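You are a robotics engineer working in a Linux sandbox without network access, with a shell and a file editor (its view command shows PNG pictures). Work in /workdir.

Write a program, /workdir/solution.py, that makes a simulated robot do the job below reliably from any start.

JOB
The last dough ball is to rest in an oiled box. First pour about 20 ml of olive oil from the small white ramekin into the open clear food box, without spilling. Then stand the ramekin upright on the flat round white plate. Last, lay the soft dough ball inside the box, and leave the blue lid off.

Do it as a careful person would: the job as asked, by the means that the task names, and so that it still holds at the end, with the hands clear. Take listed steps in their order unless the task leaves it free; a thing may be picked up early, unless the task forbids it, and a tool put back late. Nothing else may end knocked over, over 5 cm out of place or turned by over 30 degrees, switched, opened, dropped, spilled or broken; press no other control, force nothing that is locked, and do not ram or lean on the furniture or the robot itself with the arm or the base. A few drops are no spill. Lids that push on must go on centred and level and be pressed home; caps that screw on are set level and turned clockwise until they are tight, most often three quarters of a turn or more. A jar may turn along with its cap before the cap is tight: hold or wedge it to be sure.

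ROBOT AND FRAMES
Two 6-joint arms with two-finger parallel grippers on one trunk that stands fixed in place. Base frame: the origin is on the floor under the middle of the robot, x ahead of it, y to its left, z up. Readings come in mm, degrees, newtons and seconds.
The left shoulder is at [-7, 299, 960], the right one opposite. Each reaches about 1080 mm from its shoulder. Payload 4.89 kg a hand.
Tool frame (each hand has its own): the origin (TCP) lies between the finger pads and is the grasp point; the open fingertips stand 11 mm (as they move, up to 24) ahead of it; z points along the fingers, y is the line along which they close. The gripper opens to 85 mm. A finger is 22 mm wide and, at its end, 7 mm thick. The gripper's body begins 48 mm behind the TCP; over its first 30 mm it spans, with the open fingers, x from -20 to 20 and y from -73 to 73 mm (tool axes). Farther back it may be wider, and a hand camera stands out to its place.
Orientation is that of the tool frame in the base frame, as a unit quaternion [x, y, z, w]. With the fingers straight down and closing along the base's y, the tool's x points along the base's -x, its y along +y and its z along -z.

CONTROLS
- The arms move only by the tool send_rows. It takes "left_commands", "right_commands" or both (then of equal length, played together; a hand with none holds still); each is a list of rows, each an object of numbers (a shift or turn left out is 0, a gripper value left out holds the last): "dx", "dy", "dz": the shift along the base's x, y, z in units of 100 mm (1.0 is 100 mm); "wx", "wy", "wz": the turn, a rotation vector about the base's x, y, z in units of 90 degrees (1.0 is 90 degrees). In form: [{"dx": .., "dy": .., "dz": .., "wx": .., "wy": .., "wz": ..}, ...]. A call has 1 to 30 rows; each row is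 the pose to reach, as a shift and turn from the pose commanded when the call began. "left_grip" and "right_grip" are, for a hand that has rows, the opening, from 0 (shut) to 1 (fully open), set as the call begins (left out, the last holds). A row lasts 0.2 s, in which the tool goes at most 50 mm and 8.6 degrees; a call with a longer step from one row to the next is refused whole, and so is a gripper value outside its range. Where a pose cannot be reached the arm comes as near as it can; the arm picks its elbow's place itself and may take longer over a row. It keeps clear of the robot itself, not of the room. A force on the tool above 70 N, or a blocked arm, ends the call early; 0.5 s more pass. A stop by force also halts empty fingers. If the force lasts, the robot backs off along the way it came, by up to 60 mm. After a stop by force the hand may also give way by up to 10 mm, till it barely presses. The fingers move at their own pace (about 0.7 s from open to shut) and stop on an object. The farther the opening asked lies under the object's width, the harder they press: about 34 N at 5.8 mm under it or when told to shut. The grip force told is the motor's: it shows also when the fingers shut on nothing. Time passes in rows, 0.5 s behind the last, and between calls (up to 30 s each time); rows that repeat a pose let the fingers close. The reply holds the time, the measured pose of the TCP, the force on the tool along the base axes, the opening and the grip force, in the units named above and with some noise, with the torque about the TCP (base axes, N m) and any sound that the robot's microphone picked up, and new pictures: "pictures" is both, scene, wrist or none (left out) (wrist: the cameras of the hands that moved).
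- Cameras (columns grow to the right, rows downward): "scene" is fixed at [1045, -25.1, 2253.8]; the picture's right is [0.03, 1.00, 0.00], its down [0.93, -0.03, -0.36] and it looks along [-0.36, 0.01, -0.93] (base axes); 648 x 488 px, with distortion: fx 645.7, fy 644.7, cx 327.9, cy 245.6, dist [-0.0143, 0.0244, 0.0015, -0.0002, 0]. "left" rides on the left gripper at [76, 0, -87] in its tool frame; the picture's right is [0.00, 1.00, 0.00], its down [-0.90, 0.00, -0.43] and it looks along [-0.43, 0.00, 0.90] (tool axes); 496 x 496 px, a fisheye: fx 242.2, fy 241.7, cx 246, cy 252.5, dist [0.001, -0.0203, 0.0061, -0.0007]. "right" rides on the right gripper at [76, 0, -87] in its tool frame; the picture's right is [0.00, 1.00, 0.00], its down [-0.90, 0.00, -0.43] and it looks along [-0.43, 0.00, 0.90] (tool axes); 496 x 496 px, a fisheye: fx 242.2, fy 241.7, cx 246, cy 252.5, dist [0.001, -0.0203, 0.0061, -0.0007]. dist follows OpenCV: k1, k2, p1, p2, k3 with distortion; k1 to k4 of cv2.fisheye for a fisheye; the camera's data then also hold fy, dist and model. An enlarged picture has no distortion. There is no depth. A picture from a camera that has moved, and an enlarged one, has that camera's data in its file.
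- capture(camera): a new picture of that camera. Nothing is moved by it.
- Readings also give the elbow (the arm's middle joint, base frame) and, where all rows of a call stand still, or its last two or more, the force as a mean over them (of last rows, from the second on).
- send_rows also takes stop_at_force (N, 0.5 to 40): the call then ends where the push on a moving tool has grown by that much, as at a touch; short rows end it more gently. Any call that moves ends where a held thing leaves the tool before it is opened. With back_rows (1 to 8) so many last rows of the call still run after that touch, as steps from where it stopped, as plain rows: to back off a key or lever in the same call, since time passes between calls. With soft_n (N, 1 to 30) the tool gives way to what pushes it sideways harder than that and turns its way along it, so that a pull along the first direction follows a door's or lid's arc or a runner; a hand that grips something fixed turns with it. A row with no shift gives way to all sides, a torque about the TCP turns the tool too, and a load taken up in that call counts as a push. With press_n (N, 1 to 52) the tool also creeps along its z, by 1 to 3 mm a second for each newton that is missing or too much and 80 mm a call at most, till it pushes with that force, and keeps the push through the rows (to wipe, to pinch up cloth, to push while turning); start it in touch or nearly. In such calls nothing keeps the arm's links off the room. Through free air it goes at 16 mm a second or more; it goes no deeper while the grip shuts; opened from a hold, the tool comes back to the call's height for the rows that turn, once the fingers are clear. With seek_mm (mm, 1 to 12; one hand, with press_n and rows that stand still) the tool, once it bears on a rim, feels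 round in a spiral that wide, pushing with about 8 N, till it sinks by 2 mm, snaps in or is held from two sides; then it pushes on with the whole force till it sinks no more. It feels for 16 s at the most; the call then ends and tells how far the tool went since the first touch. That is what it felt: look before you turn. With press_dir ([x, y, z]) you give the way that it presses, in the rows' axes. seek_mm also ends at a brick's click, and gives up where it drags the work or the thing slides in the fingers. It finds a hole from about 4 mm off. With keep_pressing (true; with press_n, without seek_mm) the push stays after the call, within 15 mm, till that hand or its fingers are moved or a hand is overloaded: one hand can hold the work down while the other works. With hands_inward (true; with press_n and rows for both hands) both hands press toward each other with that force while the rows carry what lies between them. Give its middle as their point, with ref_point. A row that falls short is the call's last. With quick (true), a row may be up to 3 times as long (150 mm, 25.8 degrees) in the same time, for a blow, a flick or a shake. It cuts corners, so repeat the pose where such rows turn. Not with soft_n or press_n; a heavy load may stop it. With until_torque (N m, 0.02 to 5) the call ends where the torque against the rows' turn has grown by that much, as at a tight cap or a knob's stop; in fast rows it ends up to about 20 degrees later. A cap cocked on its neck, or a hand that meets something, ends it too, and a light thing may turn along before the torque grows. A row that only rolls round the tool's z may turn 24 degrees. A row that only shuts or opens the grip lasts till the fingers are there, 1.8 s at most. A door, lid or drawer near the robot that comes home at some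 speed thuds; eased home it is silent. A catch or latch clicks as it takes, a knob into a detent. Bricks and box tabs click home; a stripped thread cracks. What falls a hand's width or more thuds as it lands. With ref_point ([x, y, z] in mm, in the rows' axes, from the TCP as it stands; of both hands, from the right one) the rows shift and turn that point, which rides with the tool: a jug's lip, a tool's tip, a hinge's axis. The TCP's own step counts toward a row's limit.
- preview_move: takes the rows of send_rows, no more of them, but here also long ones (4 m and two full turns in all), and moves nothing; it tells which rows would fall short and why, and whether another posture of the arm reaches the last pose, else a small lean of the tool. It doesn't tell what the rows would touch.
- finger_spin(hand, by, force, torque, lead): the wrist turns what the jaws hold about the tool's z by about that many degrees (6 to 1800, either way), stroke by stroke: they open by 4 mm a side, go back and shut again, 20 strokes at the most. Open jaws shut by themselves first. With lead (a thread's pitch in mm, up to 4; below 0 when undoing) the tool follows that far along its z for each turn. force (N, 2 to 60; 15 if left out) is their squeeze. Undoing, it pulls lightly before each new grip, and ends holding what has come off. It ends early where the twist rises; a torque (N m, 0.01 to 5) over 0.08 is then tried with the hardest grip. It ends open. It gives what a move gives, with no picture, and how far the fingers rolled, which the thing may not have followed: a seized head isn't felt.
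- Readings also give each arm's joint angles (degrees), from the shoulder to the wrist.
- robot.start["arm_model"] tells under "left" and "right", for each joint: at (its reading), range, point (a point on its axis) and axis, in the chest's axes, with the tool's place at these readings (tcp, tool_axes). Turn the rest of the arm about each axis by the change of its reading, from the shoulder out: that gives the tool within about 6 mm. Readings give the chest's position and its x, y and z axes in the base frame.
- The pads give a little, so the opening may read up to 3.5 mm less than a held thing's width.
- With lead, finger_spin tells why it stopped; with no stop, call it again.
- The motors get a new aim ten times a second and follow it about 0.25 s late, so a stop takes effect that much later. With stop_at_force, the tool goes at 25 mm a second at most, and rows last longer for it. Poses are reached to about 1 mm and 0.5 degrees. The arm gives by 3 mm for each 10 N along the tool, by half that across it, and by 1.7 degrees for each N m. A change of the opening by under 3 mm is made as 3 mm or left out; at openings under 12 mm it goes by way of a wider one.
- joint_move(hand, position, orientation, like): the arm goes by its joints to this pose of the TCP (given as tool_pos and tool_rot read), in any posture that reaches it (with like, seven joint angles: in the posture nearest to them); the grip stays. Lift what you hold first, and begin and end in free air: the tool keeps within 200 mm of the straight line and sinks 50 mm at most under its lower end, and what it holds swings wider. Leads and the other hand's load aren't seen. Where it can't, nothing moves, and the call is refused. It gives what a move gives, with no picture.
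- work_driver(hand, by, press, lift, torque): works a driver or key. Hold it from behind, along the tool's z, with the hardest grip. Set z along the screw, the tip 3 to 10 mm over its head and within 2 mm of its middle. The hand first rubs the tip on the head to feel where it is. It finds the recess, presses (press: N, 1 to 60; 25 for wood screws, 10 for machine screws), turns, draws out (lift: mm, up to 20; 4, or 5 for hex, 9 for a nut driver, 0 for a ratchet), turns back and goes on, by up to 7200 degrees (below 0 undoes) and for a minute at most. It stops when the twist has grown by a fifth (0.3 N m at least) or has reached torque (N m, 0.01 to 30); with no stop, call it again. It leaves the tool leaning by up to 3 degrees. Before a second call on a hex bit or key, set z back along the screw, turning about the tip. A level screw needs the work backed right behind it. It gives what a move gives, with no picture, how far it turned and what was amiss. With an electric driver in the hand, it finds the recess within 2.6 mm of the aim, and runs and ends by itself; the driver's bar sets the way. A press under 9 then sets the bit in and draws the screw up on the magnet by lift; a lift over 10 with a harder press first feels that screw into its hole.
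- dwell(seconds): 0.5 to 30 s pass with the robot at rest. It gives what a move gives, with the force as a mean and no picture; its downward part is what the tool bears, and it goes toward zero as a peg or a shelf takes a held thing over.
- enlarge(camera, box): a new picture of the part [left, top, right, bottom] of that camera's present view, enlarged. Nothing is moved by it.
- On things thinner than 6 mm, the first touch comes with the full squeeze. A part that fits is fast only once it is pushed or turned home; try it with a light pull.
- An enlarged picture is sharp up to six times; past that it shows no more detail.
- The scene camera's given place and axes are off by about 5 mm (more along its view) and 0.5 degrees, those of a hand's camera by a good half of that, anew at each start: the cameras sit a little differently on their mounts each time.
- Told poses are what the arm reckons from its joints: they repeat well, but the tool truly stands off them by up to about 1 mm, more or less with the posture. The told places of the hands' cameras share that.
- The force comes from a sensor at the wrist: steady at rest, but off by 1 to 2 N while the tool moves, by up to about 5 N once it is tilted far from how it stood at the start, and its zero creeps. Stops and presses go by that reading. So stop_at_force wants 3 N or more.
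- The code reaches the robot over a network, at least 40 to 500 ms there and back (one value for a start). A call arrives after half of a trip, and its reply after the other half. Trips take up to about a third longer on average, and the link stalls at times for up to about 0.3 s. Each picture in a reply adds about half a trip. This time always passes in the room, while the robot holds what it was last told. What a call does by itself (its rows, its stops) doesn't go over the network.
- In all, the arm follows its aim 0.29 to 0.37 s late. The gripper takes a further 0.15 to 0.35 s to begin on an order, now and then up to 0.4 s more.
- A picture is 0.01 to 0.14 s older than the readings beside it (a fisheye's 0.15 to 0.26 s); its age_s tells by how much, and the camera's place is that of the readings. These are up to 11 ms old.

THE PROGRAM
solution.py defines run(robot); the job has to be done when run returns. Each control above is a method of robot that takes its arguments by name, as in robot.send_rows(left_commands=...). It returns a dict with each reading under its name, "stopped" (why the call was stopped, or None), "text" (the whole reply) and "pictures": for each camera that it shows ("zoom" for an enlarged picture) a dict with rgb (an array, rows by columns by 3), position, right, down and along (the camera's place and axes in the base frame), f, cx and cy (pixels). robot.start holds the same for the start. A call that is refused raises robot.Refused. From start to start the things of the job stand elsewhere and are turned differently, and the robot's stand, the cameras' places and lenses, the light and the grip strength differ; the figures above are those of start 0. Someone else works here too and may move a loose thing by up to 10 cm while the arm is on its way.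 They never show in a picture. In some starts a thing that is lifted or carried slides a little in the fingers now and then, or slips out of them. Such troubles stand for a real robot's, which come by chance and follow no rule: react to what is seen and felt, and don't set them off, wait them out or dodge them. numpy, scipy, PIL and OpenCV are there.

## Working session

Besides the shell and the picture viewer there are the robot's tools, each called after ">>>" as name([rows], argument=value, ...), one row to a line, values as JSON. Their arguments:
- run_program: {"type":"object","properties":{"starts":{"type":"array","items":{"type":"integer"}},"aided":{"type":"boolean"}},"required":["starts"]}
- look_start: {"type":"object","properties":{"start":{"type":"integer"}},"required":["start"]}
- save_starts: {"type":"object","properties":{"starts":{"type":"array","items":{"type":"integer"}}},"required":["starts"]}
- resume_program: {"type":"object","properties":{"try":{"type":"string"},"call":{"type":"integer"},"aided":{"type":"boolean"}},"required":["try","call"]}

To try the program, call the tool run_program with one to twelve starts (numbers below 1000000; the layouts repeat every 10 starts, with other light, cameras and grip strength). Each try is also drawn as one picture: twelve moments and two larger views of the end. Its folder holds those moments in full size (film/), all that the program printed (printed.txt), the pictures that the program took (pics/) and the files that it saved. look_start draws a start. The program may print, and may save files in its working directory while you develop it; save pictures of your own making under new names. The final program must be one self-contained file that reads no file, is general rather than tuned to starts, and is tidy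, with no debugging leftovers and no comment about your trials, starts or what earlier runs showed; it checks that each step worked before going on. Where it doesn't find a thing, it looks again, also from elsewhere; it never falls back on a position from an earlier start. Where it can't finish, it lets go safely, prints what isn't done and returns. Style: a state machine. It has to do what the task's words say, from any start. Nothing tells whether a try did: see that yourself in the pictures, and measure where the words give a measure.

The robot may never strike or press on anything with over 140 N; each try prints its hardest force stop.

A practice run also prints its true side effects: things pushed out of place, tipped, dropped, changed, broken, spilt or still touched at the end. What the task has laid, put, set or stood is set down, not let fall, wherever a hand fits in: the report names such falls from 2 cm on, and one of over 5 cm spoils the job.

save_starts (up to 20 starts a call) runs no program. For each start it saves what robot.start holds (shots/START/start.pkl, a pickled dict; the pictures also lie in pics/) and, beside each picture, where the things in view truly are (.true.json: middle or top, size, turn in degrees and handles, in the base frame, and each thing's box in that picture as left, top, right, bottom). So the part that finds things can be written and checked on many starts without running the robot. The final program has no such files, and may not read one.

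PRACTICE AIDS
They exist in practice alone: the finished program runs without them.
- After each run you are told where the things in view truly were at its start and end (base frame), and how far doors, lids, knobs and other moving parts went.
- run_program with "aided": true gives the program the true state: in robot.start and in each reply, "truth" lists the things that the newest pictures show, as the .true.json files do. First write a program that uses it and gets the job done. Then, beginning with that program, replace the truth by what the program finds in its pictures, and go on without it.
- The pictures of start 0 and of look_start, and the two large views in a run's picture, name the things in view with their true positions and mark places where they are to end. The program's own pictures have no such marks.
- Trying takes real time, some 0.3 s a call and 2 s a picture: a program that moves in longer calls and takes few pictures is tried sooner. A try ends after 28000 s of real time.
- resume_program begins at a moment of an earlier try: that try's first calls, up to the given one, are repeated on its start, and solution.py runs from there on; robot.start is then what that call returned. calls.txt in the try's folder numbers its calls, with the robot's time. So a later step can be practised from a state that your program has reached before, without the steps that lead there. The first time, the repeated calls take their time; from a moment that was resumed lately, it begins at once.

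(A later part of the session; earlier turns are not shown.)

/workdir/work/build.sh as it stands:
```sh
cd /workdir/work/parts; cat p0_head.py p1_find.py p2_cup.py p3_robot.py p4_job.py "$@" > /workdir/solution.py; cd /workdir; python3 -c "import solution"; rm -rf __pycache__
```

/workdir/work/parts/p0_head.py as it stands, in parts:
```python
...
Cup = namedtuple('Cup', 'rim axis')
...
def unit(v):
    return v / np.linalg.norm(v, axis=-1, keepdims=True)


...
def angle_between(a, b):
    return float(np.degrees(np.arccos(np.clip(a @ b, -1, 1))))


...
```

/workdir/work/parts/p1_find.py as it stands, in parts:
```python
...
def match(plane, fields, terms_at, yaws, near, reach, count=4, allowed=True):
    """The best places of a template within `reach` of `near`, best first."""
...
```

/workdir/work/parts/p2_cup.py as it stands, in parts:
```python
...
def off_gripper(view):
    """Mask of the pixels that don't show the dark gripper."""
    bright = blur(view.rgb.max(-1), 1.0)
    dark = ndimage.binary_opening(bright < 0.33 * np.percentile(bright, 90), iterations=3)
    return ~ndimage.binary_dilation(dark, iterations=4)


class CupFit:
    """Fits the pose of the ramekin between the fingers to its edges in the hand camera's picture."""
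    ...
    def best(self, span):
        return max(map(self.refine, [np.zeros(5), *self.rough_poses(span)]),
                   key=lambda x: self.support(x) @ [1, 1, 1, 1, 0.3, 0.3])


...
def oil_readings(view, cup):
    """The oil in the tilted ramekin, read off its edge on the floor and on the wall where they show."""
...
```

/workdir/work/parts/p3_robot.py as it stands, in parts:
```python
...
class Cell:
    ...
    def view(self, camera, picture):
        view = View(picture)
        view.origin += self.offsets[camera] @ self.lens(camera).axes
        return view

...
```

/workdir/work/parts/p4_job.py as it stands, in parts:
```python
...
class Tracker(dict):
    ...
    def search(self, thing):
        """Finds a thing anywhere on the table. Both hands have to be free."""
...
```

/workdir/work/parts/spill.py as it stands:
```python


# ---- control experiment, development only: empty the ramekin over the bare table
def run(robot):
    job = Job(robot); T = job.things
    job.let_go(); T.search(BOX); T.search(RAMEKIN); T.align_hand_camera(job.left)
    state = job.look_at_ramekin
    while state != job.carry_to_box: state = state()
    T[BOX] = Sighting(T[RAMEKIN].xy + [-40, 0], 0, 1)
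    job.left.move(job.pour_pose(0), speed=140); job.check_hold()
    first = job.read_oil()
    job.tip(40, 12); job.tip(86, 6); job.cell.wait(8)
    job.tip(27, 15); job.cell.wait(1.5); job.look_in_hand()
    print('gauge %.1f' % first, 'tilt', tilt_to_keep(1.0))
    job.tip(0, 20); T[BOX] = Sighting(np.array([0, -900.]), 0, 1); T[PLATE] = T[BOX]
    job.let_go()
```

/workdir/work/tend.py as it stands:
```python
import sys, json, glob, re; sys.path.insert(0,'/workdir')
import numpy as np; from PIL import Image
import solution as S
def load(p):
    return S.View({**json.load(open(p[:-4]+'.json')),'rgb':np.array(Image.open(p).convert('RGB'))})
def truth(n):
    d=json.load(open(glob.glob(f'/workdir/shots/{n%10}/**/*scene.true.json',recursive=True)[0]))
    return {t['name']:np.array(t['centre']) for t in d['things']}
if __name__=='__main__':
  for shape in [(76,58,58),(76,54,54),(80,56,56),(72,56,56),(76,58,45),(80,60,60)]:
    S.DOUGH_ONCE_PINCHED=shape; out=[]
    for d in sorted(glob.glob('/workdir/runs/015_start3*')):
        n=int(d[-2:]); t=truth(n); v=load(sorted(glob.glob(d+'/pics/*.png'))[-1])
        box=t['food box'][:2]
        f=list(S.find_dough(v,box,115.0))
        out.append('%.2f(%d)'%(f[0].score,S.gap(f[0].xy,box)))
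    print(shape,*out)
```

```bash
cd /workdir/work; cat toil.py | head -30; cat > toil2.py <<'E'
from tend import *; from pic import pic
import pickle
def shots(pats):
    for pat in pats:
        for d in sorted(glob.glob('/workdir/runs/'+pat)):
            run=d.split('/')[-1]; k=0
            for l in open(d+'/log.txt'):
                g=re.match(r'(\d+) oil (\[.*?\]) cup (\[.*?\]) (\[.*?\])',l)
                if g:
                    yield run,k,int(g[1]),S.Cup(np.array(eval(g[3])),S.unit(np.array(eval(g[4])))); k+=1
def offset(run):
    for l in open(f'/workdir/runs/{run}/log.txt'):
        g=re.search(r"'left': array\(\[(.*?)\]",l)
        if g: return float(g[1].split(',')[2])
def geometry(view,cup):
    pixels = np.stack(np.meshgrid(*(np.arange(n) for n in view.size)), -1).reshape(-1, 2)
    rays = view.rays(pixels); eye = view.origin - cup.rim
    eye_up, ray_up = eye @ cup.axis, rays @ cup.axis
    eye_flat, ray_flat = eye - eye_up * cup.axis, rays - np.outer(ray_up, cup.axis)
    radius_at=lambda h: np.linalg.norm(eye_flat + ray_flat * ((h - eye_up) / ray_up)[:, None], axis=1)
    a, b, c = (ray_flat ** 2).sum(1), ray_flat @ eye_flat, eye_flat @ eye_flat - S.CUP_BORE ** 2
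    to_wall = (np.sqrt(np.maximum(b * b - a * c, 0)) - b) / a; to_floor = (S.CUP_FLOOR - eye_up) / ray_up
    hits = view.origin + rays * np.minimum(to_wall, to_floor)[:, None]
    height = hits[:, 2] - (cup.rim + S.CUP_FLOOR * cup.axis)[2]; depth = (hits - cup.rim) @ cup.axis
    clear = S.off_gripper(view).ravel(); seen = clear & (radius_at(-3.0) < S.CUP_BORE - 1)
    rim=(np.abs(radius_at(-1.0) - S.CUP_WALL_RADIUS) < 1) & clear
    return height, seen&(radius_at(S.CUP_FLOOR) < S.CUP_BORE - 3), seen&(depth > S.CUP_FLOOR + 3) & (depth < S.CUP_STEP), rim
def prep(c):
    run,k,call,_=c; v=load(pic(run,call))
    # refit with the told camera, so that all runs are treated alike
    cup=c[3]; fit=S.CupFit(v,cup,cup.rim+41*S.unit(np.cross(cup.axis,np.cross(S.UP,cup.axis)))); cup=fit.cup(fit.best(13.0))
    h,fl,wa,rim=geometry(v,cup); L=v.log.reshape(-1,3)
    return dict(run=run,k=k,tilt=S.angle_between(cup.axis,S.UP),floor=(h[fl].astype('f4'),L[fl]),wall=(h[wa].astype('f4'),L[wa]),white=np.median(L[rim],0),old=S.oil_readings(v,cup))
if __name__=='__main__':
    from multiprocessing import Pool
    with Pool(2) as p: r=p.map(prep,list(shots(['018_*','026_*','027_*','028_*','029_*','030_*'])))
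    pickle.dump(r,open('oil.pkl','wb')); print(len(r))
E
time python3 toil2.py; python3 - <<'E'
import pickle,numpy as np,cv2
r=pickle.load(open('/workdir/work/oil.pkl','rb'))
pick=[x for x in r if x['k']==0 and x['run'] in('030_start73','030_start74','030_start66','030_start79','026_start71','027_start75')]
img=np.full((900,1400,3),255,np.uint8); cols=[(200,0,0),(0,150,0),(0,0,220),(200,120,0),(160,0,160),(0,160,160)]
for x,c in zip(pick,cols):
    print(x['run'],c,np.round(x['old'],1))
    for j,part in enumerate(('floor','wall')):
        h,L=x[part]; bins=np.arange(-2,14,0.125); idx=np.digitize(h,bins)
        for i,ch in enumerate((L[:,1]-L[:,2]-(x['white'][1]-x['white'][2]),L.mean(1)-x['white'].mean()+0.9)):
            pts=[(int(j*700+(b+2)*43),int(i*450+420-np.median(ch[idx==n])*450)) for n,b in enumerate(bins) if (idx==n).sum()>10]
            cv2.polylines(img,[np.array(pts)],False,c[::-1],1,cv2.LINE_AA)
for j in (0,1):
    for b in range(-2,14): cv2.line(img,(j*700+(b+2)*43,0),(j*700+(b+2)*43,900),(225,225,225)); cv2.putText(img,str(b),(j*700+(b+2)*43,445),0,0.4,(0,0,0))
cv2.line(img,(0,420),(1400,420),(180,180,180)); cv2.imwrite('/workdir/work/m0.png',img)
E
```

```text
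import sys,glob,re; from tend import *; from pic import pic
import inspect
src=inspect.getsource(S) 
i=src.index('def oil_readings'); j=src.index('# ----',i)
def variant(th):
    ns=dict(vars(S)); exec(src[i:j].replace('white + 0.09','white + %f'%th),ns); return ns['oil_readings']
V={t:variant(t) for t in (0.05,0.07,0.09,0.12,0.16)}
for d in sorted(glob.glob('/workdir/runs/'+sys.argv[1])):
    run=d.split('/')[-1]
    for line in open(d+'/log.txt'):
        g=re.match(r'(\d+) oil .* cup (\[.*?\]) (\[.*?\])',line)
        if g:
            v=load(pic(run,int(g[1]))); cup=S.Cup(np.array(eval(g[2])),np.array(eval(g[3])))
            print(run,g[1],*[np.round(f(v,cup),1) for f in V.values()])
101
026_start71 (200, 0, 0) [36.8 34.4]
027_start75 (0, 150, 0) [34.1 32.7]
030_start66 (0, 0, 220) [35.4 33.1]
030_start73 (200, 120, 0) [33.8 32.5]
030_start74 (160, 0, 160) [32.1 32.6]
030_start79 (0, 160, 160) [34.2 35.4]
real	1m15.921s
user	2m21.135s
sys	0m2.436s
```

View /workdir/work/m0.png

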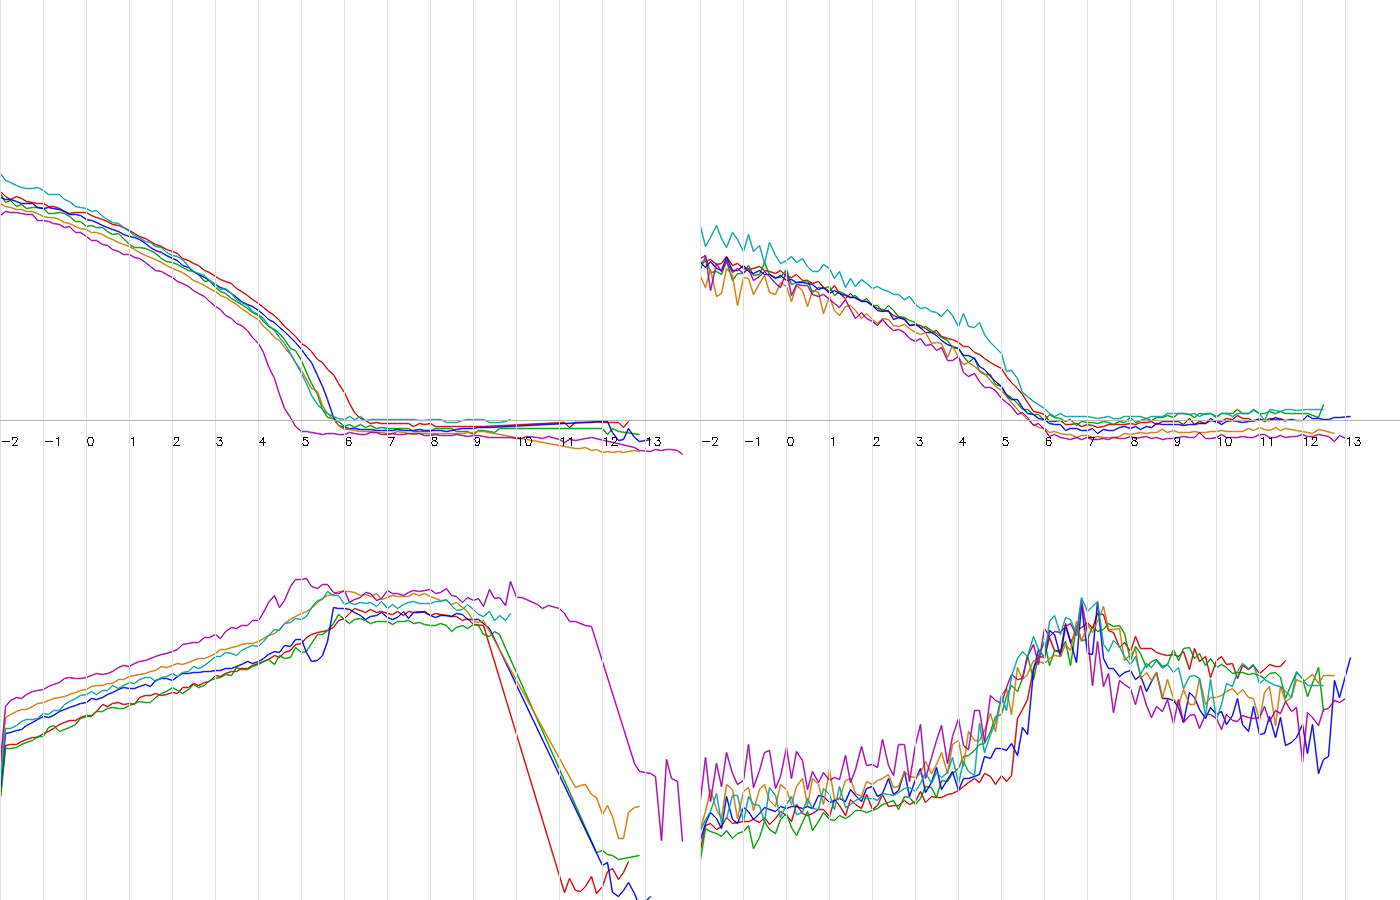

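```bash
cd /workdir && cat work/parts/p2_cup.py && cat work/toil2.py && cat work/spill.py && cat work/build.sh
```

```text
# ---------------------------------------------------------------- the ramekin close up

def edge_outline(view, cup, edge, spokes):
    """Pixels and outward image normals of one of the ramekin's edges, as the camera sees it."""
    spokes = unit(spokes - np.outer(spokes @ cup.axis, cup.axis))
    core = cup.rim + edge.height * cup.axis + edge.radius * spokes
    across = unit(np.cross(np.cross(cup.axis, spokes), core - view.origin))
    across *= np.sign((across * spokes).sum(1, keepdims=True))
    points = core + edge.rounding * across
    pixels = view.project(points)
    return pixels, unit(view.project(points + across) - pixels)


def off_gripper(view):
    """Mask of the pixels that don't show the dark gripper."""
    bright = blur(view.rgb.max(-1), 1.0)
    dark = ndimage.binary_opening(bright < 0.33 * np.percentile(bright, 90), iterations=3)
    return ~ndimage.binary_dilation(dark, iterations=4)


class CupFit:
    """Fits the pose of the ramekin between the fingers to its edges in the hand camera's picture."""

    def __init__(self, view, guess, fingers):
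        self.view, self.guess = view, guess
        self.clear = off_gripper(view).astype(np.float32)
        green = view.log[..., 1] - view.log[..., 2]
        warm = view.log[..., 0] - view.log[..., 2]
        dry = blur(cv2.dilate(green, np.ones((7, 7))), 2) < np.median(green) + 0.2
        self.slopes = {sigma: [np.gradient(blur(view.log.mean(-1), sigma))[::-1],
                               [g * dry for g in np.gradient(blur(warm, sigma + 0.5))[::-1]]]
                       for sigma in (1.2, 3.0)}
        spokes = ring(guess.axis, 150)
        spokes = spokes[spokes @ unit(fingers - guess.rim) < 0.75]
        sight = view.origin - guess.rim
        side = spokes @ unit(sight - (sight @ guess.axis) * guess.axis)
        self.spokes = [spokes[(side >= edge.side[0]) & (side <= edge.side[1])] for edge in CUP_EDGES]
        self.tilts = ring(guess.axis, 4)[:2]

    def cup(self, x):
        return Cup(self.guess.rim + x[:3], turn(x[3:] @ self.tilts, 1).apply(self.guess.axis))

    def outlines(self, x):
        cup = self.cup(x)
        return [edge_outline(self.view, cup, *part) for part in zip(CUP_EDGES, self.spokes)]

    def strength(self, edge, pixels, normals, sigma=1.2):
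        value = sum(weight * (sample(gx, pixels) * normals[..., 0] + sample(gy, pixels) * normals[..., 1])
                    for weight, (gx, gy) in zip((edge.bright, edge.warm), self.slopes[sigma]) if weight)
        return value * sample(self.clear, pixels) * self.view.shows(pixels)

    def support(self, x):
        """For each edge, how well the picture bears it out, from -1 to 1."""
        return np.array([soft(self.strength(edge, *line), 0.01).sum()
                         / max(sample(self.clear, line[0]).sum(), 12)
                         for edge, line in zip(CUP_EDGES, self.outlines(x))])

    def rough_poses(self, span, count=5):
        """Good poses within `span` mm and degrees of the guess, from an evolving swarm."""
        steps = [self.outlines(step) for step in np.eye(5)]
        probes = []
        for i, (pixels, normals) in enumerate(self.outlines(np.zeros(5))):
            pick = np.linspace(0, len(pixels) - 1, 14).astype(int)
            rates = np.stack([step[i][0] - pixels for step in steps], -1)
            probes.append((CUP_EDGES[i], pixels[pick], normals[pick], rates[pick]))
        random = np.random.default_rng(0)
        poses = random.uniform(-span, span, (24000, 5))
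        for keep, spread in ((600, 1.0), (300, 0.5), (300, 0.0)):
            total = sum(soft(self.strength(edge, pixels + np.einsum('pij,nj->npi', rates, poses),
                                           normals, 3.0), 0.005).sum(1)
                        for edge, pixels, normals, rates in probes)
            best = poses[np.argsort(-total)[:keep]]
            poses = np.concatenate([best + random.normal(0, spread, best.shape) * min(i, 1) for i in range(16)])
        chosen = []
        for pose in best:
            if all(np.linalg.norm(pose - other) > 3 for other in chosen):
                chosen.append(pose)
        return chosen[:count]

    def marks(self, x, reach):
        """The strongest edge pixel within reach of each outline point, and whether it counts."""
        offsets = np.arange(-reach, reach + 0.1, 0.5)
        seen, counts = [], []
        for edge, (pixels, normals) in zip(CUP_EDGES, self.outlines(x)):
            lines = pixels[:, None] + offsets[:, None] * normals[:, None]
            value = self.strength(edge, lines, normals[:, None]) * (1 - 0.5 * (offsets / reach) ** 2)
            seen.append(lines[np.arange(len(lines)), value.argmax(1)])
            counts.append(soft(np.maximum(value.max(1), 0), 0.012) * sample(self.clear, pixels))
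        return np.concatenate(seen), np.concatenate(counts)

    def misses(self, x, seen):
        pixels, normals = map(np.concatenate, zip(*self.outlines(x)))
        return ((seen - pixels) * normals).sum(1)

    def refine(self, x):
        for reach in (9, 6, 4, 3):
            seen, counts = self.marks(x, reach)
            x = least_squares(lambda p: np.r_[self.misses(p, seen) * counts, 0.1 * (p - x)],
                              x, loss='soft_l1', f_scale=reach / 5, max_nfev=8).x
        return x

    def best(self, span):
        return max(map(self.refine, [np.zeros(5), *self.rough_poses(span)]),
                   key=lambda x: self.support(x) @ [1, 1, 1, 1, 0.3, 0.3])


def fit_cup(view, guess, fingers, span):
    """The held ramekin's pose, or None unless the picture bears out its first four edges."""
    fit = CupFit(view, guess, fingers)
    x = fit.best(span)
    return fit.cup(x) if fit.support(x)[:4].min() > 0.68 else None


def oil_volume(tilt, level):
    """Oil in the tilted ramekin with its surface `level` above the middle of the floor."""
    x = (np.arange(200) + 0.5) / 100 * CUP_BORE - CUP_BORE
    depth = (level + x * np.sin(np.radians(tilt))) / np.cos(np.radians(tilt))
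    return float((np.maximum(depth, 0) * 2 * np.sqrt(CUP_BORE ** 2 - x * x)).sum() * CUP_BORE / 1e5)


def tilt_to_keep(volume):
    """The tilt at which the ramekin keeps this much oil and lets the rest run over its lip."""
    def surplus(tilt):
        a = np.radians(tilt)
        return oil_volume(tilt, LIP_HEIGHT * np.cos(a) - LIP_RADIUS * np.sin(a)) - volume
    return brentq(surplus, 0, 88) if surplus(88) < 0 else 88.0


def oil_readings(view, cup):
    """The oil in the tilted ramekin, read off its edge on the floor and on the wall where they show."""
    pixels = np.stack(np.meshgrid(*(np.arange(n) for n in view.size)), -1).reshape(-1, 2)
    rays = view.rays(pixels)
    eye = view.origin - cup.rim
    eye_up, ray_up = eye @ cup.axis, rays @ cup.axis
    eye_flat, ray_flat = eye - eye_up * cup.axis, rays - np.outer(ray_up, cup.axis)

    def radius_at(height):
        return np.linalg.norm(eye_flat + ray_flat * ((height - eye_up) / ray_up)[:, None], axis=1)

    a, b, c = (ray_flat ** 2).sum(1), ray_flat @ eye_flat, eye_flat @ eye_flat - CUP_BORE ** 2
    to_wall = (np.sqrt(np.maximum(b * b - a * c, 0)) - b) / a
    to_floor = (CUP_FLOOR - eye_up) / ray_up
    hits = view.origin + rays * np.minimum(to_wall, to_floor)[:, None]
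    height = hits[:, 2] - (cup.rim + CUP_FLOOR * cup.axis)[2]
    depth = (hits - cup.rim) @ cup.axis

    green = blur(view.log[..., 1] - view.log[..., 2], 1.0).ravel()
    clear = off_gripper(view).ravel()
    seen = clear & (radius_at(-3.0) < CUP_BORE - 1)
    white = np.median(green[(np.abs(radius_at(-1.0) - CUP_WALL_RADIUS) < 1) & clear])
    wet = green > white + 0.09
    readings = []
    for part in (radius_at(CUP_FLOOR) < CUP_BORE - 3, (depth > CUP_FLOOR + 3) & (depth < CUP_STEP)):
        h, w = height[seen & part], wet[seen & part]
        if min(w.sum(), (~w).sum()) >= 300:
            order = np.argsort(h)
            level = h[order][np.cumsum(np.where(w[order], 1, -1)).argmax()]
            readings.append(oil_volume(angle_between(cup.axis, UP), level))
    return readings
from tend import *; from pic import pic
import pickle
def shots(pats):
    for pat in pats:
        for d in sorted(glob.glob('/workdir/runs/'+pat)):
            run=d.split('/')[-1]; k=0
            for l in open(d+'/log.txt'):
                g=re.match(r'(\d+) oil (\[.*?\]) cup (\[.*?\]) (\[.*?\])',l)
                if g:
                    yield run,k,int(g[1]),S.Cup(np.array(eval(g[3])),S.unit(np.array(eval(g[4])))); k+=1
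def offset(run):
    for l in open(f'/workdir/runs/{run}/log.txt'):
        g=re.search(r"'left': array\(\[(.*?)\]",l)
        if g: return float(g[1].split(',')[2])
def geometry(view,cup):
    pixels = np.stack(np.meshgrid(*(np.arange(n) for n in view.size)), -1).reshape(-1, 2)
    rays = view.rays(pixels); eye = view.origin - cup.rim
    eye_up, ray_up = eye @ cup.axis, rays @ cup.axis
    eye_flat, ray_flat = eye - eye_up * cup.axis, rays - np.outer(ray_up, cup.axis)
    radius_at=lambda h: np.linalg.norm(eye_flat + ray_flat * ((h - eye_up) / ray_up)[:, None], axis=1)
    a, b, c = (ray_flat ** 2).sum(1), ray_flat @ eye_flat, eye_flat @ eye_flat - S.CUP_BORE ** 2
    to_wall = (np.sqrt(np.maximum(b * b - a * c, 0)) - b) / a; to_floor = (S.CUP_FLOOR - eye_up) / ray_up
    hits = view.origin + rays * np.minimum(to_wall, to_floor)[:, None]
    height = hits[:, 2] - (cup.rim + S.CUP_FLOOR * cup.axis)[2]; depth = (hits - cup.rim) @ cup.axis
    clear = S.off_gripper(view).ravel(); seen = clear & (radius_at(-3.0) < S.CUP_BORE - 1)
    rim=(np.abs(radius_at(-1.0) - S.CUP_WALL_RADIUS) < 1) & clear
    return height, seen&(radius_at(S.CUP_FLOOR) < S.CUP_BORE - 3), seen&(depth > S.CUP_FLOOR + 3) & (depth < S.CUP_STEP), rim
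def prep(c):
    run,k,call,_=c; v=load(pic(run,call))
    # refit with the told camera, so that all runs are treated alike
    cup=c[3]; fit=S.CupFit(v,cup,cup.rim+41*S.unit(np.cross(cup.axis,np.cross(S.UP,cup.axis)))); cup=fit.cup(fit.best(13.0))
    h,fl,wa,rim=geometry(v,cup); L=v.log.reshape(-1,3)
    return dict(run=run,k=k,tilt=S.angle_between(cup.axis,S.UP),floor=(h[fl].astype('f4'),L[fl]),wall=(h[wa].astype('f4'),L[wa]),white=np.median(L[rim],0),old=S.oil_readings(v,cup))
if __name__=='__main__':
    from multiprocessing import Pool
    with Pool(2) as p: r=p.map(prep,list(shots(['018_*','026_*','027_*','028_*','029_*','030_*'])))
    pickle.dump(r,open('oil.pkl','wb')); print(len(r))cat: work/spill.py: No such file or directory
```

```bash
cd /workdir && cat work/parts/p4_job.py
```

```text
# ---------------------------------------------------------------- keeping track of the things

# A finder's score counts from `sure` on; at the thing's known place, where a hand may hide much
# of it, from `faint` on.
Thing = namedtuple('Thing', 'name finder z radius sure faint')
BOX = Thing('food box', find_box, BOX_RIM_Z - 20, 120.0, 0.64, 0.38)
PLATE = Thing('plate', find_plate, PLATE_RIM_Z, 105.0, 0.76, 0.42)
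RAMEKIN = Thing('ramekin', find_cup, TABLE_Z + 35, 55.0, 0.66, 0.45)
DOUGH = Thing('dough ball', find_dough, DOUGH_EDGE_Z, 85.0, 0.76, 0.55)


class Tracker(dict):
    """Where each thing was last seen, and the ways to look for it again."""

    def __init__(self, cell):
        super().__init__()
        self.cell, self.moves = cell, Counter()

    def unmoved(self, thing, found):
        """Each further move has to be larger to count, or views that disagree would never settle."""
        slack = UNMOVED + 4 * self.moves[thing]
        turned = abs((found.yaw - self[thing].yaw + 90) % 180 - 90) if thing is BOX else 0
        return gap(found.xy, self[thing].xy) < slack and turned < 0.75 * slack

    def spot(self, thing, camera, near, reach=MOVED_AT_MOST):
        """The thing as one camera shows it within reach of a place, or None."""
        view = self.cell.close_up(camera, at_height(near, thing.z), thing.radius + 0.8 * reach)
        nothing = Sighting(near, 0.0, 0.0)
        best = next(thing.finder(view, near, reach), nothing)
        if thing in self:
            same = best
            if not self.unmoved(thing, best):
                same = next(thing.finder(view, self[thing].xy, UNMOVED / 2), nothing)
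            if self.unmoved(thing, same) and same.score >= max(thing.faint, best.score - 0.1):
                return same
        return best if best.score >= thing.sure else None

    def first_sight(self, thing, cameras):
        for camera in cameras:
            found = self.spot(thing, camera, self[thing].xy)
            if found:
                return found
        raise Setback(f'the {thing.name} is out of sight')

    def stations(self, thing, hand, views):
        """Takes a free hand's camera to one station after another."""
        for view in views:
            if hand.travel(viewpoint(at_height(self[thing].xy, thing.z), *view), opening=FULL_OPENING):
                yield hand.side

    def locate(self, thing, hand, views):
        """Measures a thing's place with a free hand's camera."""
        self[thing] = self.first_sight(thing, self.stations(thing, hand, views))

    def correct(self, thing, camera):
        """Measures a thing's place again from where the camera is, and returns the change."""
        before, self[thing] = self[thing], self.first_sight(thing, [camera])
        return gap(before.xy, self[thing].xy)

    def watch(self, thing, hand):
        """Posts a free hand where its camera sees a thing from the side."""
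        return self.first_sight(thing, chain(self.stations(thing, hand, SIDE_VIEWS[hand.side]), ['scene']))

    def moved(self, thing, cameras, free_hand=None):
        """Whether a thing has been moved since it was last seen; notes its new place."""
        if free_hand:
            cameras = chain(cameras, self.stations(thing, free_hand, SIDE_VIEWS[free_hand.side]))
        found = self.first_sight(thing, cameras)
        if self.unmoved(thing, found):
            return False
        self[thing] = found
        self.moves[thing] += 1
        return True

    def overviews(self):
        """Yields the scene camera, then each hand's camera from places high over the table."""
        yield 'scene'
        for lean in (5.0, 25.0):
            for hand in (self.cell.left, self.cell.right):
                for y in np.sign(PARK[hand.side][1]) * np.array([330.0, 120.0]):
                    if hand.travel(Pose(np.array([560.0, y, 1300.0]), tool_turn(0, lean)), opening=FULL_OPENING):
                        yield hand.side
                hand.park()
            yield 'scene'

    def search(self, thing):
        """Finds a thing anywhere on the table. Both hands have to be free."""
        self.pop(thing, None)
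        for camera in self.overviews():
            for candidate in list(thing.finder(self.cell.picture(camera), np.array(TABLE_MIDDLE), np.inf))[:3]:
                found = self.spot(thing, camera, candidate.xy, 40.0)
                if found:
                    self[thing] = found
                    if camera != 'scene':
                        getattr(self.cell, camera).park()
                    return
        raise Unfinished(f'the {thing.name} is nowhere to be seen')

    def align_scene_camera(self, rough):
        """Takes the scene camera's error from the places it gave for things measured since."""
        errors = [xy - self[thing].xy for thing, xy in rough.items() if gap(xy, self[thing].xy) < 28]
        if errors:
            self.cell.offsets['scene'] -= self.cell.lens('scene').axes @ at_height(np.mean(errors, 0), 0)

    def align_hand_camera(self, hand):
        """Takes a hand camera's error along its view from how large the ramekin looks on the table."""
        if self.cell.offsets[hand.side].any():
            return
        for camera in self.stations(RAMEKIN, hand, CUP_VIEWS):
            near = self[RAMEKIN].xy
            view = self.cell.close_up(camera, at_height(near, RAMEKIN.z), RAMEKIN.radius + 0.8 * MOVED_AT_MOST)
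            told, shifts, scores = view.origin, np.arange(-24, 25, 4.0), []
            for shift in shifts:
                view.origin = told + shift * self.cell.lens(camera).axes[2]
                scores.append(next(find_cup(view, near, MOVED_AT_MOST), Sighting(near, 0.0, 0.0)).score)
            if max(scores) > 0.85:
                weights = np.maximum(np.array(scores) - max(scores) + 0.12, 0)
                self.cell.offsets[camera][2] = np.average(shifts, weights=weights) + 1
                return

    def inside_box(self, point):
        """How far within the box's rim a point lies, seen from above; negative outside."""
        length, width, corner = BOX_RIM
        local = turn(UP, -self[BOX].yaw).apply(at_height(point[:2] - self[BOX].xy, 0))
        over = np.abs(local[:2]) - [length - corner, width - corner]
        return corner - np.linalg.norm(np.maximum(over, 0)) - min(over.max(), 0)


# ---------------------------------------------------------------- the job

POUR, STAND, LAY = 'pour the oil into the box', 'stand the ramekin on the plate', 'lay the dough in the box'


def cup_pose(held, rim, lip_heading, tilt=0.0):
    """The pose that puts the held ramekin's rim there, tilted away from the fingers."""
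    lip = unit(np.cross(held.axis, np.cross([0, 1, 0], held.axis)))
    in_tool = Rotation.from_matrix(np.column_stack([lip, np.cross(held.axis, lip), held.axis]))
    rot = turn(UP, lip_heading) * turn([0, 1, 0], tilt) * in_tool.inv()
    return Pose(rim - rot.apply(held.rim), rot)


class Pinch(namedtuple('Pinch', 'yaw lean roll')):
    """How the right hand stands over the dough: leant toward `yaw`, then rolled about its fingers."""

    def pose(self, xy, tip_z, opening=PINCH_GAP):
        """The pose that puts the fingertips there."""
        rot = tool_turn(self.yaw, self.lean) * turn(UP, -self.roll)
        ahead = np.interp(opening, [0, 20, 40, 60, 85], [24.0, 23.7, 21.8, 18.3, 11.0])
        return Pose(at_height(xy, tip_z) - ahead * rot.apply(UP), rot)


class Job:
    """The state machine. Each state returns the next one; a setback leads back to `survey`."""

    def __init__(self, robot):
        self.cell = Cell(robot)
        self.left, self.right = self.cell.left, self.cell.right
        self.things = Tracker(self.cell)
        self.to_do = [POUR, STAND, LAY]
        self.held = None     # the ramekin in the left tool's frame, while it is held
        self.pinch = None    # the right hand's way of holding the dough, while it is held
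        self.lifted = None   # the right hand's pose high over the place where it last took the dough
        self.oil_at_first = self.oil_left = None
        self.stroke = None   # the left hand's pose at the end of its last pouring stroke

    def work(self):
        state, visits = self.survey, Counter()
        while state:
            visits[state] += 1
            if visits[state] > MOST_VISITS:
                raise Unfinished('too many tries')
            try:
                state = state()
            except (Setback, self.cell.robot.Refused) as trouble:
                print(f'Setback: {trouble}.')
                state = self.survey

    def let_go(self):
        """Sets down what the hands hold, opens them and draws them back."""
        if self.held:
            if self.grips_wall():
                self.put_ramekin_back()
            self.left.set_opening(CUP_OPENING)
        if self.pinch:
            if self.grips_dough():
                self.put_dough_back()
            self.right.set_opening(RELEASE_OPEN, 2.0)
        self.held = self.pinch = self.stroke = None
        for hand in (self.left, self.right):
            hand.rise(CARRY_Z, 50)
            hand.park()

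    def survey(self):
        """Finds the things, with both hands out of the way, and goes on where the job stands."""
        things = self.things
        self.let_go()
        for thing in (BOX, DOUGH) + (PLATE, RAMEKIN) * (STAND in self.to_do):
            things.search(thing)
        if STAND not in self.to_do:
            return self.check_dough
        if POUR not in self.to_do:
            return self.check_ramekin
        rough = {thing: things[thing].xy for thing in (PLATE, BOX)}
        things.align_hand_camera(self.right)
        things.locate(BOX, self.right, TOP_VIEWS)
        things.watch(BOX, self.right)
        things.align_hand_camera(self.left)
        things.locate(PLATE, self.left, TOP_VIEWS)
        things.align_scene_camera(rough)
        return self.look_at_ramekin

    # ------------------------------------------------------------ holding the ramekin

    def grips_wall(self):
        return WALL_OPENINGS[0] < self.left.opening < WALL_OPENINGS[1]

    def cup_now(self):
        return self.left.pose.to_base(self.held)

    def level_pose(self, xy, z, lip_heading=None):
        """The held ramekin upright with its rim there; unless told, the hand keeps its heading."""
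        if lip_heading is None:
            lip_heading = bearing(self.left.aim.rot.apply([0, 1, 0]))
        return cup_pose(self.held, at_height(xy, z), lip_heading)

    def look_in_hand(self):
        """Measures how the ramekin sits between the fingers, and returns the picture."""
        if not self.grips_wall():
            raise Setback('the ramekin is not between the fingers')
        for span in (9.0, 6.0, 13.0, 18.0):
            guess = self.cup_now()
            view = self.cell.close_up('left', guess.rim - 14 * guess.axis, 47.0 + max(span, 9.0))
            cup = fit_cup(view, guess, self.left.pose.pos, span)
            if cup:
                break
        else:
            raise Setback('the ramekin cannot be made out between the fingers')
        self.held = self.left.pose.to_tool(cup)
        return view

    def check_hold(self):
        self.look_in_hand()
        if (self.held.rim[2] - CUP_AS_GRIPPED.rim[2] > SLIDE_AT_MOST
                or angle_between(self.held.axis, CUP_AS_GRIPPED.axis) > SWING_AT_MOST):
            raise Setback('the ramekin has slid too far in the fingers')

    def put_ramekin_back(self):
        """Lowers the ramekin at its old place, or on the plate if something stands there now."""
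        things, rim = self.things, self.cup_now().rim
        place = things[RAMEKIN].xy
        if things.inside_box(place) > -60 or gap(place, things[PLATE].xy) < PLATE_RADIUS + CUP_RADIUS:
            place = things[PLATE].xy
        if gap(rim, place) > UNMOVED:
            self.left.go(self.level_pose(rim, CARRY_Z), speed=80, spin=20)
            self.left.go(self.level_pose(place, CARRY_Z), speed=140)
        self.left.touch(self.level_pose(place, TABLE_Z + CUP_HEIGHT - 10), 4, 20)

    def grip_pose(self, lip_heading, above=0.0):
        return cup_pose(CUP_AS_GRIPPED, at_height(self.things[RAMEKIN].xy, TABLE_Z + CUP_HEIGHT + above), lip_heading)

    def choose_lip_heading(self):
        """A side to pinch the ramekin from that is in reach and, if possible, clear of the box."""
        headings = LIP_HEADING + np.array([0, 25, -25, 50, -50, 80, -80, 110, -110])
        for angle in sorted(headings, key=lambda a: self.things.inside_box(self.grip_pose(a).pos) > -50):
            if self.left.reaches(*(self.grip_pose(angle, above) for above in (80, 0, 140))):
                return angle
        raise Unfinished('the ramekin is out of reach')

    def look_at_ramekin(self):
        self.things.locate(RAMEKIN, self.left, CUP_VIEWS)
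        return self.take_ramekin

    def take_ramekin(self):
        hand, things = self.left, self.things
        lip_heading = self.choose_lip_heading()
        hand.move(self.grip_pose(lip_heading, 80), opening=CUP_OPENING)
        if things.correct(RAMEKIN, 'left') > UNMOVED:
            return self.take_ramekin
        hand.move(self.grip_pose(lip_heading, 36), speed=100)
        if things.moved(RAMEKIN, ['left']):
            return self.look_at_ramekin
        if hand.touch(self.grip_pose(lip_heading), 6, 35):
            raise Setback('the fingers met something on their way down')
        self.held = CUP_AS_GRIPPED
        hand.set_opening(0, 1.6)
        self.check_hold()
        hand.move(hand.aim.shifted(15 * UP), speed=25)
        self.check_hold()
        hand.move(self.level_pose(things[RAMEKIN].xy, CARRY_Z), speed=80)
        self.check_hold()
        return self.carry_to_box if POUR in self.to_do else self.stand_ramekin

    # ------------------------------------------------------------ pouring

    def lip_place(self, tilt):
        """As near the box's middle as the arm can hold the lip at this tilt, and the lip's heading."""
        home = PIVOT['left'] - self.things[BOX].xy
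        short = max(np.linalg.norm(home) - (LEVEL_REACH + REACH_PER_DEGREE * tilt), 8.0)
        return self.things[BOX].xy + short * unit(home), bearing(home)

    def pour_pose(self, tilt):
        """The lip at its place and the ramekin's foot just higher than the box."""
        (xy, lip_heading), a = self.lip_place(tilt), np.radians(tilt)
        lip = at_height(xy, CARRY_Z - (CUP_HEIGHT + 20) * (1 - np.cos(a)))
        rim = lip - CUP_RADIUS * (np.cos(a) * heading(lip_heading) - np.sin(a) * UP)
        return cup_pose(self.held, rim, lip_heading, tilt)

    def tip(self, tilt, rate):
        """Tips the ramekin over the box, either way, at up to `rate` degrees/s."""
        start = angle_between(self.cup_now().axis, UP)
        count = max(int(np.ceil(1.5 * abs(tilt - start) / rate / ROW_TIME)), 1)
        if not (self.left.go(self.pour_pose(start), speed=80, spin=12, hold=0)
                and self.left.follow([self.pour_pose(start + t * (tilt - start)) for t in eased(count)])):
            raise Setback('the left hand was stopped while it tipped the ramekin')

    def box_moved(self):
        return self.things.moved(BOX, ['right', 'scene'], self.right)

    def carry_to_box(self):
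        self.box_moved()
        self.left.move(self.pour_pose(0), speed=140)
        self.check_hold()
        return self.carry_to_box if self.box_moved() else self.gauge_oil

    def read_oil(self):
        """The oil in the ramekin, once its edges on the floor and on the wall agree."""
        for tilt in GAUGE_TILT + np.array([0, 0, 4, 7]):
            self.tip(tilt, 20)
            self.cell.wait(1.5)
            readings = oil_readings(self.look_in_hand(), self.cup_now())
            if len(readings) == 2 and np.ptp(readings) < 5:
                return float(np.mean(readings))
        raise Setback('the oil in the ramekin cannot be gauged')

    def gauge_oil(self):
        self.oil_left = self.read_oil()
        if self.oil_at_first is None:
            self.oil_at_first = self.oil_left
        if self.oil_at_first - self.oil_left < OIL_WANTED - OIL_SHORT_AT_MOST:
            return self.pour
        self.to_do.remove(POUR)
        self.tip(0, 12)
        return self.stand_ramekin

    def pour(self):
        """One stroke, aimed a little shy. A later one allows for how far the last one missed."""
        tilt = tilt_to_keep(self.oil_at_first - OIL_WANTED + 0.8)
        if self.stroke:
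            reached = angle_between(self.stroke.to_base(self.held).axis, UP)
            tilt += np.clip(reached - tilt_to_keep(self.oil_left), -3, 5)
        brink = tilt_to_keep(self.oil_left) - 5
        if self.things.inside_box(self.lip_place(brink)[0]) < 15:
            raise Unfinished('the box is too far away to pour into')
        if not self.left.reaches(*map(self.pour_pose, np.linspace(brink, tilt, 4))):
            raise Setback('the arm cannot tip the ramekin that far')
        self.tip(brink, 12)
        self.check_hold()
        if self.box_moved():
            self.tip(0, 12)
            return self.carry_to_box
        self.tip(tilt, 4)
        self.cell.wait(4.5)
        self.stroke = self.left.pose
        return self.gauge_oil

    # ------------------------------------------------------------ the plate

    def plate_moved(self):
        return self.things.moved(PLATE, ['scene', 'left', 'right'], self.right)

    def stand_ramekin(self):
        hand, things = self.left, self.things
        self.plate_moved()
        for lip_heading in LIP_HEADING + np.array([0, 25, -25, 50, -50]):
            if hand.reaches(*(self.level_pose(things[PLATE].xy, z, lip_heading) for z in (CARRY_Z, PLATE_RIM_Z))):
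                break
        hand.move(self.level_pose(things[PLATE].xy, CARRY_Z, lip_heading), speed=160)
        self.look_in_hand()
        if self.plate_moved():
            return self.stand_ramekin
        hand.move(self.level_pose(things[PLATE].xy, PLATE_RIM_Z + CUP_HEIGHT + 12), speed=80)
        if self.plate_moved():
            hand.move(self.level_pose(self.cup_now().rim, CARRY_Z), speed=80)
            return self.stand_ramekin
        touched = hand.touch(self.level_pose(things[PLATE].xy, TABLE_Z + CUP_HEIGHT - 10), 4, 14)
        if not touched or self.cup_now().rim[2] > PLATE_FLOOR_Z + CUP_HEIGHT + 13:
            raise Setback('the ramekin did not come down on the floor of the plate')
        things[RAMEKIN] = things[PLATE]
        hand.set_opening(CUP_OPENING)
        self.held = None
        hand.move(hand.aim.shifted(70 * UP), speed=60)
        return self.check_ramekin

    def check_ramekin(self):
        things = self.things
        things.locate(PLATE, self.left, TOP_VIEWS)
        things.locate(RAMEKIN, self.left, CUP_VIEWS)
        if gap(things[RAMEKIN].xy, things[PLATE].xy) > OFF_MIDDLE_AT_MOST:
            return self.take_ramekin
        self.to_do.remove(STAND)
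        return self.look_at_dough

    # ------------------------------------------------------------ the dough

    def grips_dough(self):
        return self.right.reading('grasp_force') > 3

    def put_dough_back(self):
        """Lowers the dough at its old place."""
        hand, place = self.right, self.things[DOUGH].xy
        if gap(hand.aim.pos, place) > 40:
            hand.rise(self.lifted.pos[2], 60)
            hand.go(self.lifted, speed=140)
        hand.touch(self.pinch.pose(place, PINCH_Z), LAY_FORCE, 35)

    def choose_pinch(self):
        """The least lean that reaches the dough. Dough that a pinch has made oval is pinched lengthwise."""
        dough = self.things[DOUGH]
        yaw = bearing(dough.xy - PIVOT['right']) - 8
        roll = (dough.yaw - yaw) % 180 - 90 if self.lifted else 0.0
        for lean in LEANS:
            pinch = Pinch(yaw, lean, roll if lean < 10 else 0.0)
            if self.right.reaches(*(pinch.pose(dough.xy + 8 * heading(yaw)[:2], PINCH_Z + z) for z in (95, -6))):
                return pinch
        raise Unfinished('the dough is out of reach')

    def look_at_dough(self):
        things = self.things
        things.locate(BOX, self.right, TOP_VIEWS)
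        things.locate(DOUGH, self.right, DOUGH_VIEWS)
        aside = things.watch(BOX, self.left)
        if gap(aside.xy, things[BOX].xy) < 2 * UNMOVED:
            things[BOX] = things[BOX]._replace(xy=(things[BOX].xy + aside.xy) / 2)
        return self.take_dough

    def take_dough(self):
        hand, things = self.right, self.things
        pinch = self.choose_pinch()
        hand.move(pinch.pose(things[DOUGH].xy, DOUGH_TOP_Z + 62, PINCH_OPEN), opening=PINCH_OPEN)
        if things.correct(DOUGH, 'right') > UNMOVED:
            return self.take_dough
        xy = things[DOUGH].xy
        hand.move(pinch.pose(xy, DOUGH_TOP_Z + 10, PINCH_OPEN), speed=100)
        if things.moved(DOUGH, ['right', 'left', 'scene']):
            return self.look_at_dough
        unloaded = hand.lift_force()
        down, tip_z = pinch.pose(xy, PINCH_Z, PINCH_OPEN), PINCH_Z - 2
        if hand.touch(down, 25, 35):
            tip_z += hand.pose.pos[2] - down.pos[2] + 4
        if tip_z > DOUGH_TOP_Z:
            raise Setback('the fingers met something hard')
        self.pinch = pinch
        hand.go(pinch.pose(xy, tip_z), speed=10, opening=PINCH_GAP, hold=12)
        self.lifted = hand.above(pinch.pose(xy, DOUGH_CARRY_Z).pos[2])
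        hand.move(hand.aim.shifted(45 * UP), speed=30)
        if unloaded - hand.lift_force() < DOUGH_WEIGHS_AT_LEAST or not self.grips_dough():
            raise Setback('the dough did not come up')
        hand.move(self.lifted, speed=80)
        return self.lay_dough

    def check_carrying(self):
        if not self.grips_dough():
            raise Setback('the dough has slipped out of the fingers')

    def lay_dough(self):
        hand, things, cameras = self.right, self.things, ['left', 'scene']
        self.check_carrying()
        things.moved(BOX, cameras, self.left)
        box = things[BOX]
        yaws = [box.yaw - self.pinch.roll + half + skew
                for half in (-360, -180, 0, 180) for skew in (-DOUGH_SKEW, DOUGH_SKEW)]
        for yaw in sorted(yaws, key=lambda angle: abs(angle - self.pinch.yaw)):
            over = self.pinch._replace(yaw=yaw)
            if hand.reaches(over.pose(box.xy, DOUGH_CARRY_Z), over.pose(box.xy, PINCH_Z)):
                break
        hand.move(over.pose(box.xy, DOUGH_CARRY_Z), speed=140, spin=25)
        if things.moved(BOX, cameras, self.left):
            return self.lay_dough
        loaded = hand.lift_force()
        self.check_carrying()
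        hand.move(over.pose(box.xy, BOX_RIM_Z + 45), speed=60)
        hand.touch(over.pose(box.xy, BOX_FLOOR_Z + 15), LAY_FORCE, 35)
        if hand.pose.pos[2] > over.pose(box.xy, BOX_RIM_Z - 12).pos[2]:
            raise Setback('the dough did not go down into the box')
        resting = hand.aim
        for _ in range(3):
            hand.set_opening(RELEASE_OPEN, 2.0)
            hand.go(resting.shifted(20 * UP), speed=20)
            if hand.lift_force() - loaded > DOUGH_WEIGHS_AT_LEAST:
                break
            hand.go(resting, speed=20)
        self.pinch, things[DOUGH] = None, box
        hand.move(resting.shifted(110 * UP), speed=40)
        return self.check_dough

    def check_dough(self):
        things = self.things
        things.locate(BOX, self.right, TOP_VIEWS)
        things.locate(DOUGH, self.right, TOP_VIEWS[:1] + DOUGH_VIEWS)
        if gap(things[DOUGH].xy, things[BOX].xy) > OFF_MIDDLE_AT_MOST:
            return self.look_at_dough
        self.to_do.remove(LAY)
        return None


def run(robot):
    job = Job(robot)
    try:
        job.work()
    except Unfinished as reason:
        print(f'Giving up: {reason}.')
    job.let_go()
    if job.oil_at_first is not None:
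        print(f'Oil poured: {job.oil_at_first - job.oil_left:.1f} of {job.oil_at_first:.1f} ml.')
    print('Not done: ' + '; '.join(job.to_do) + '.' if job.to_do else 'All done.')
```

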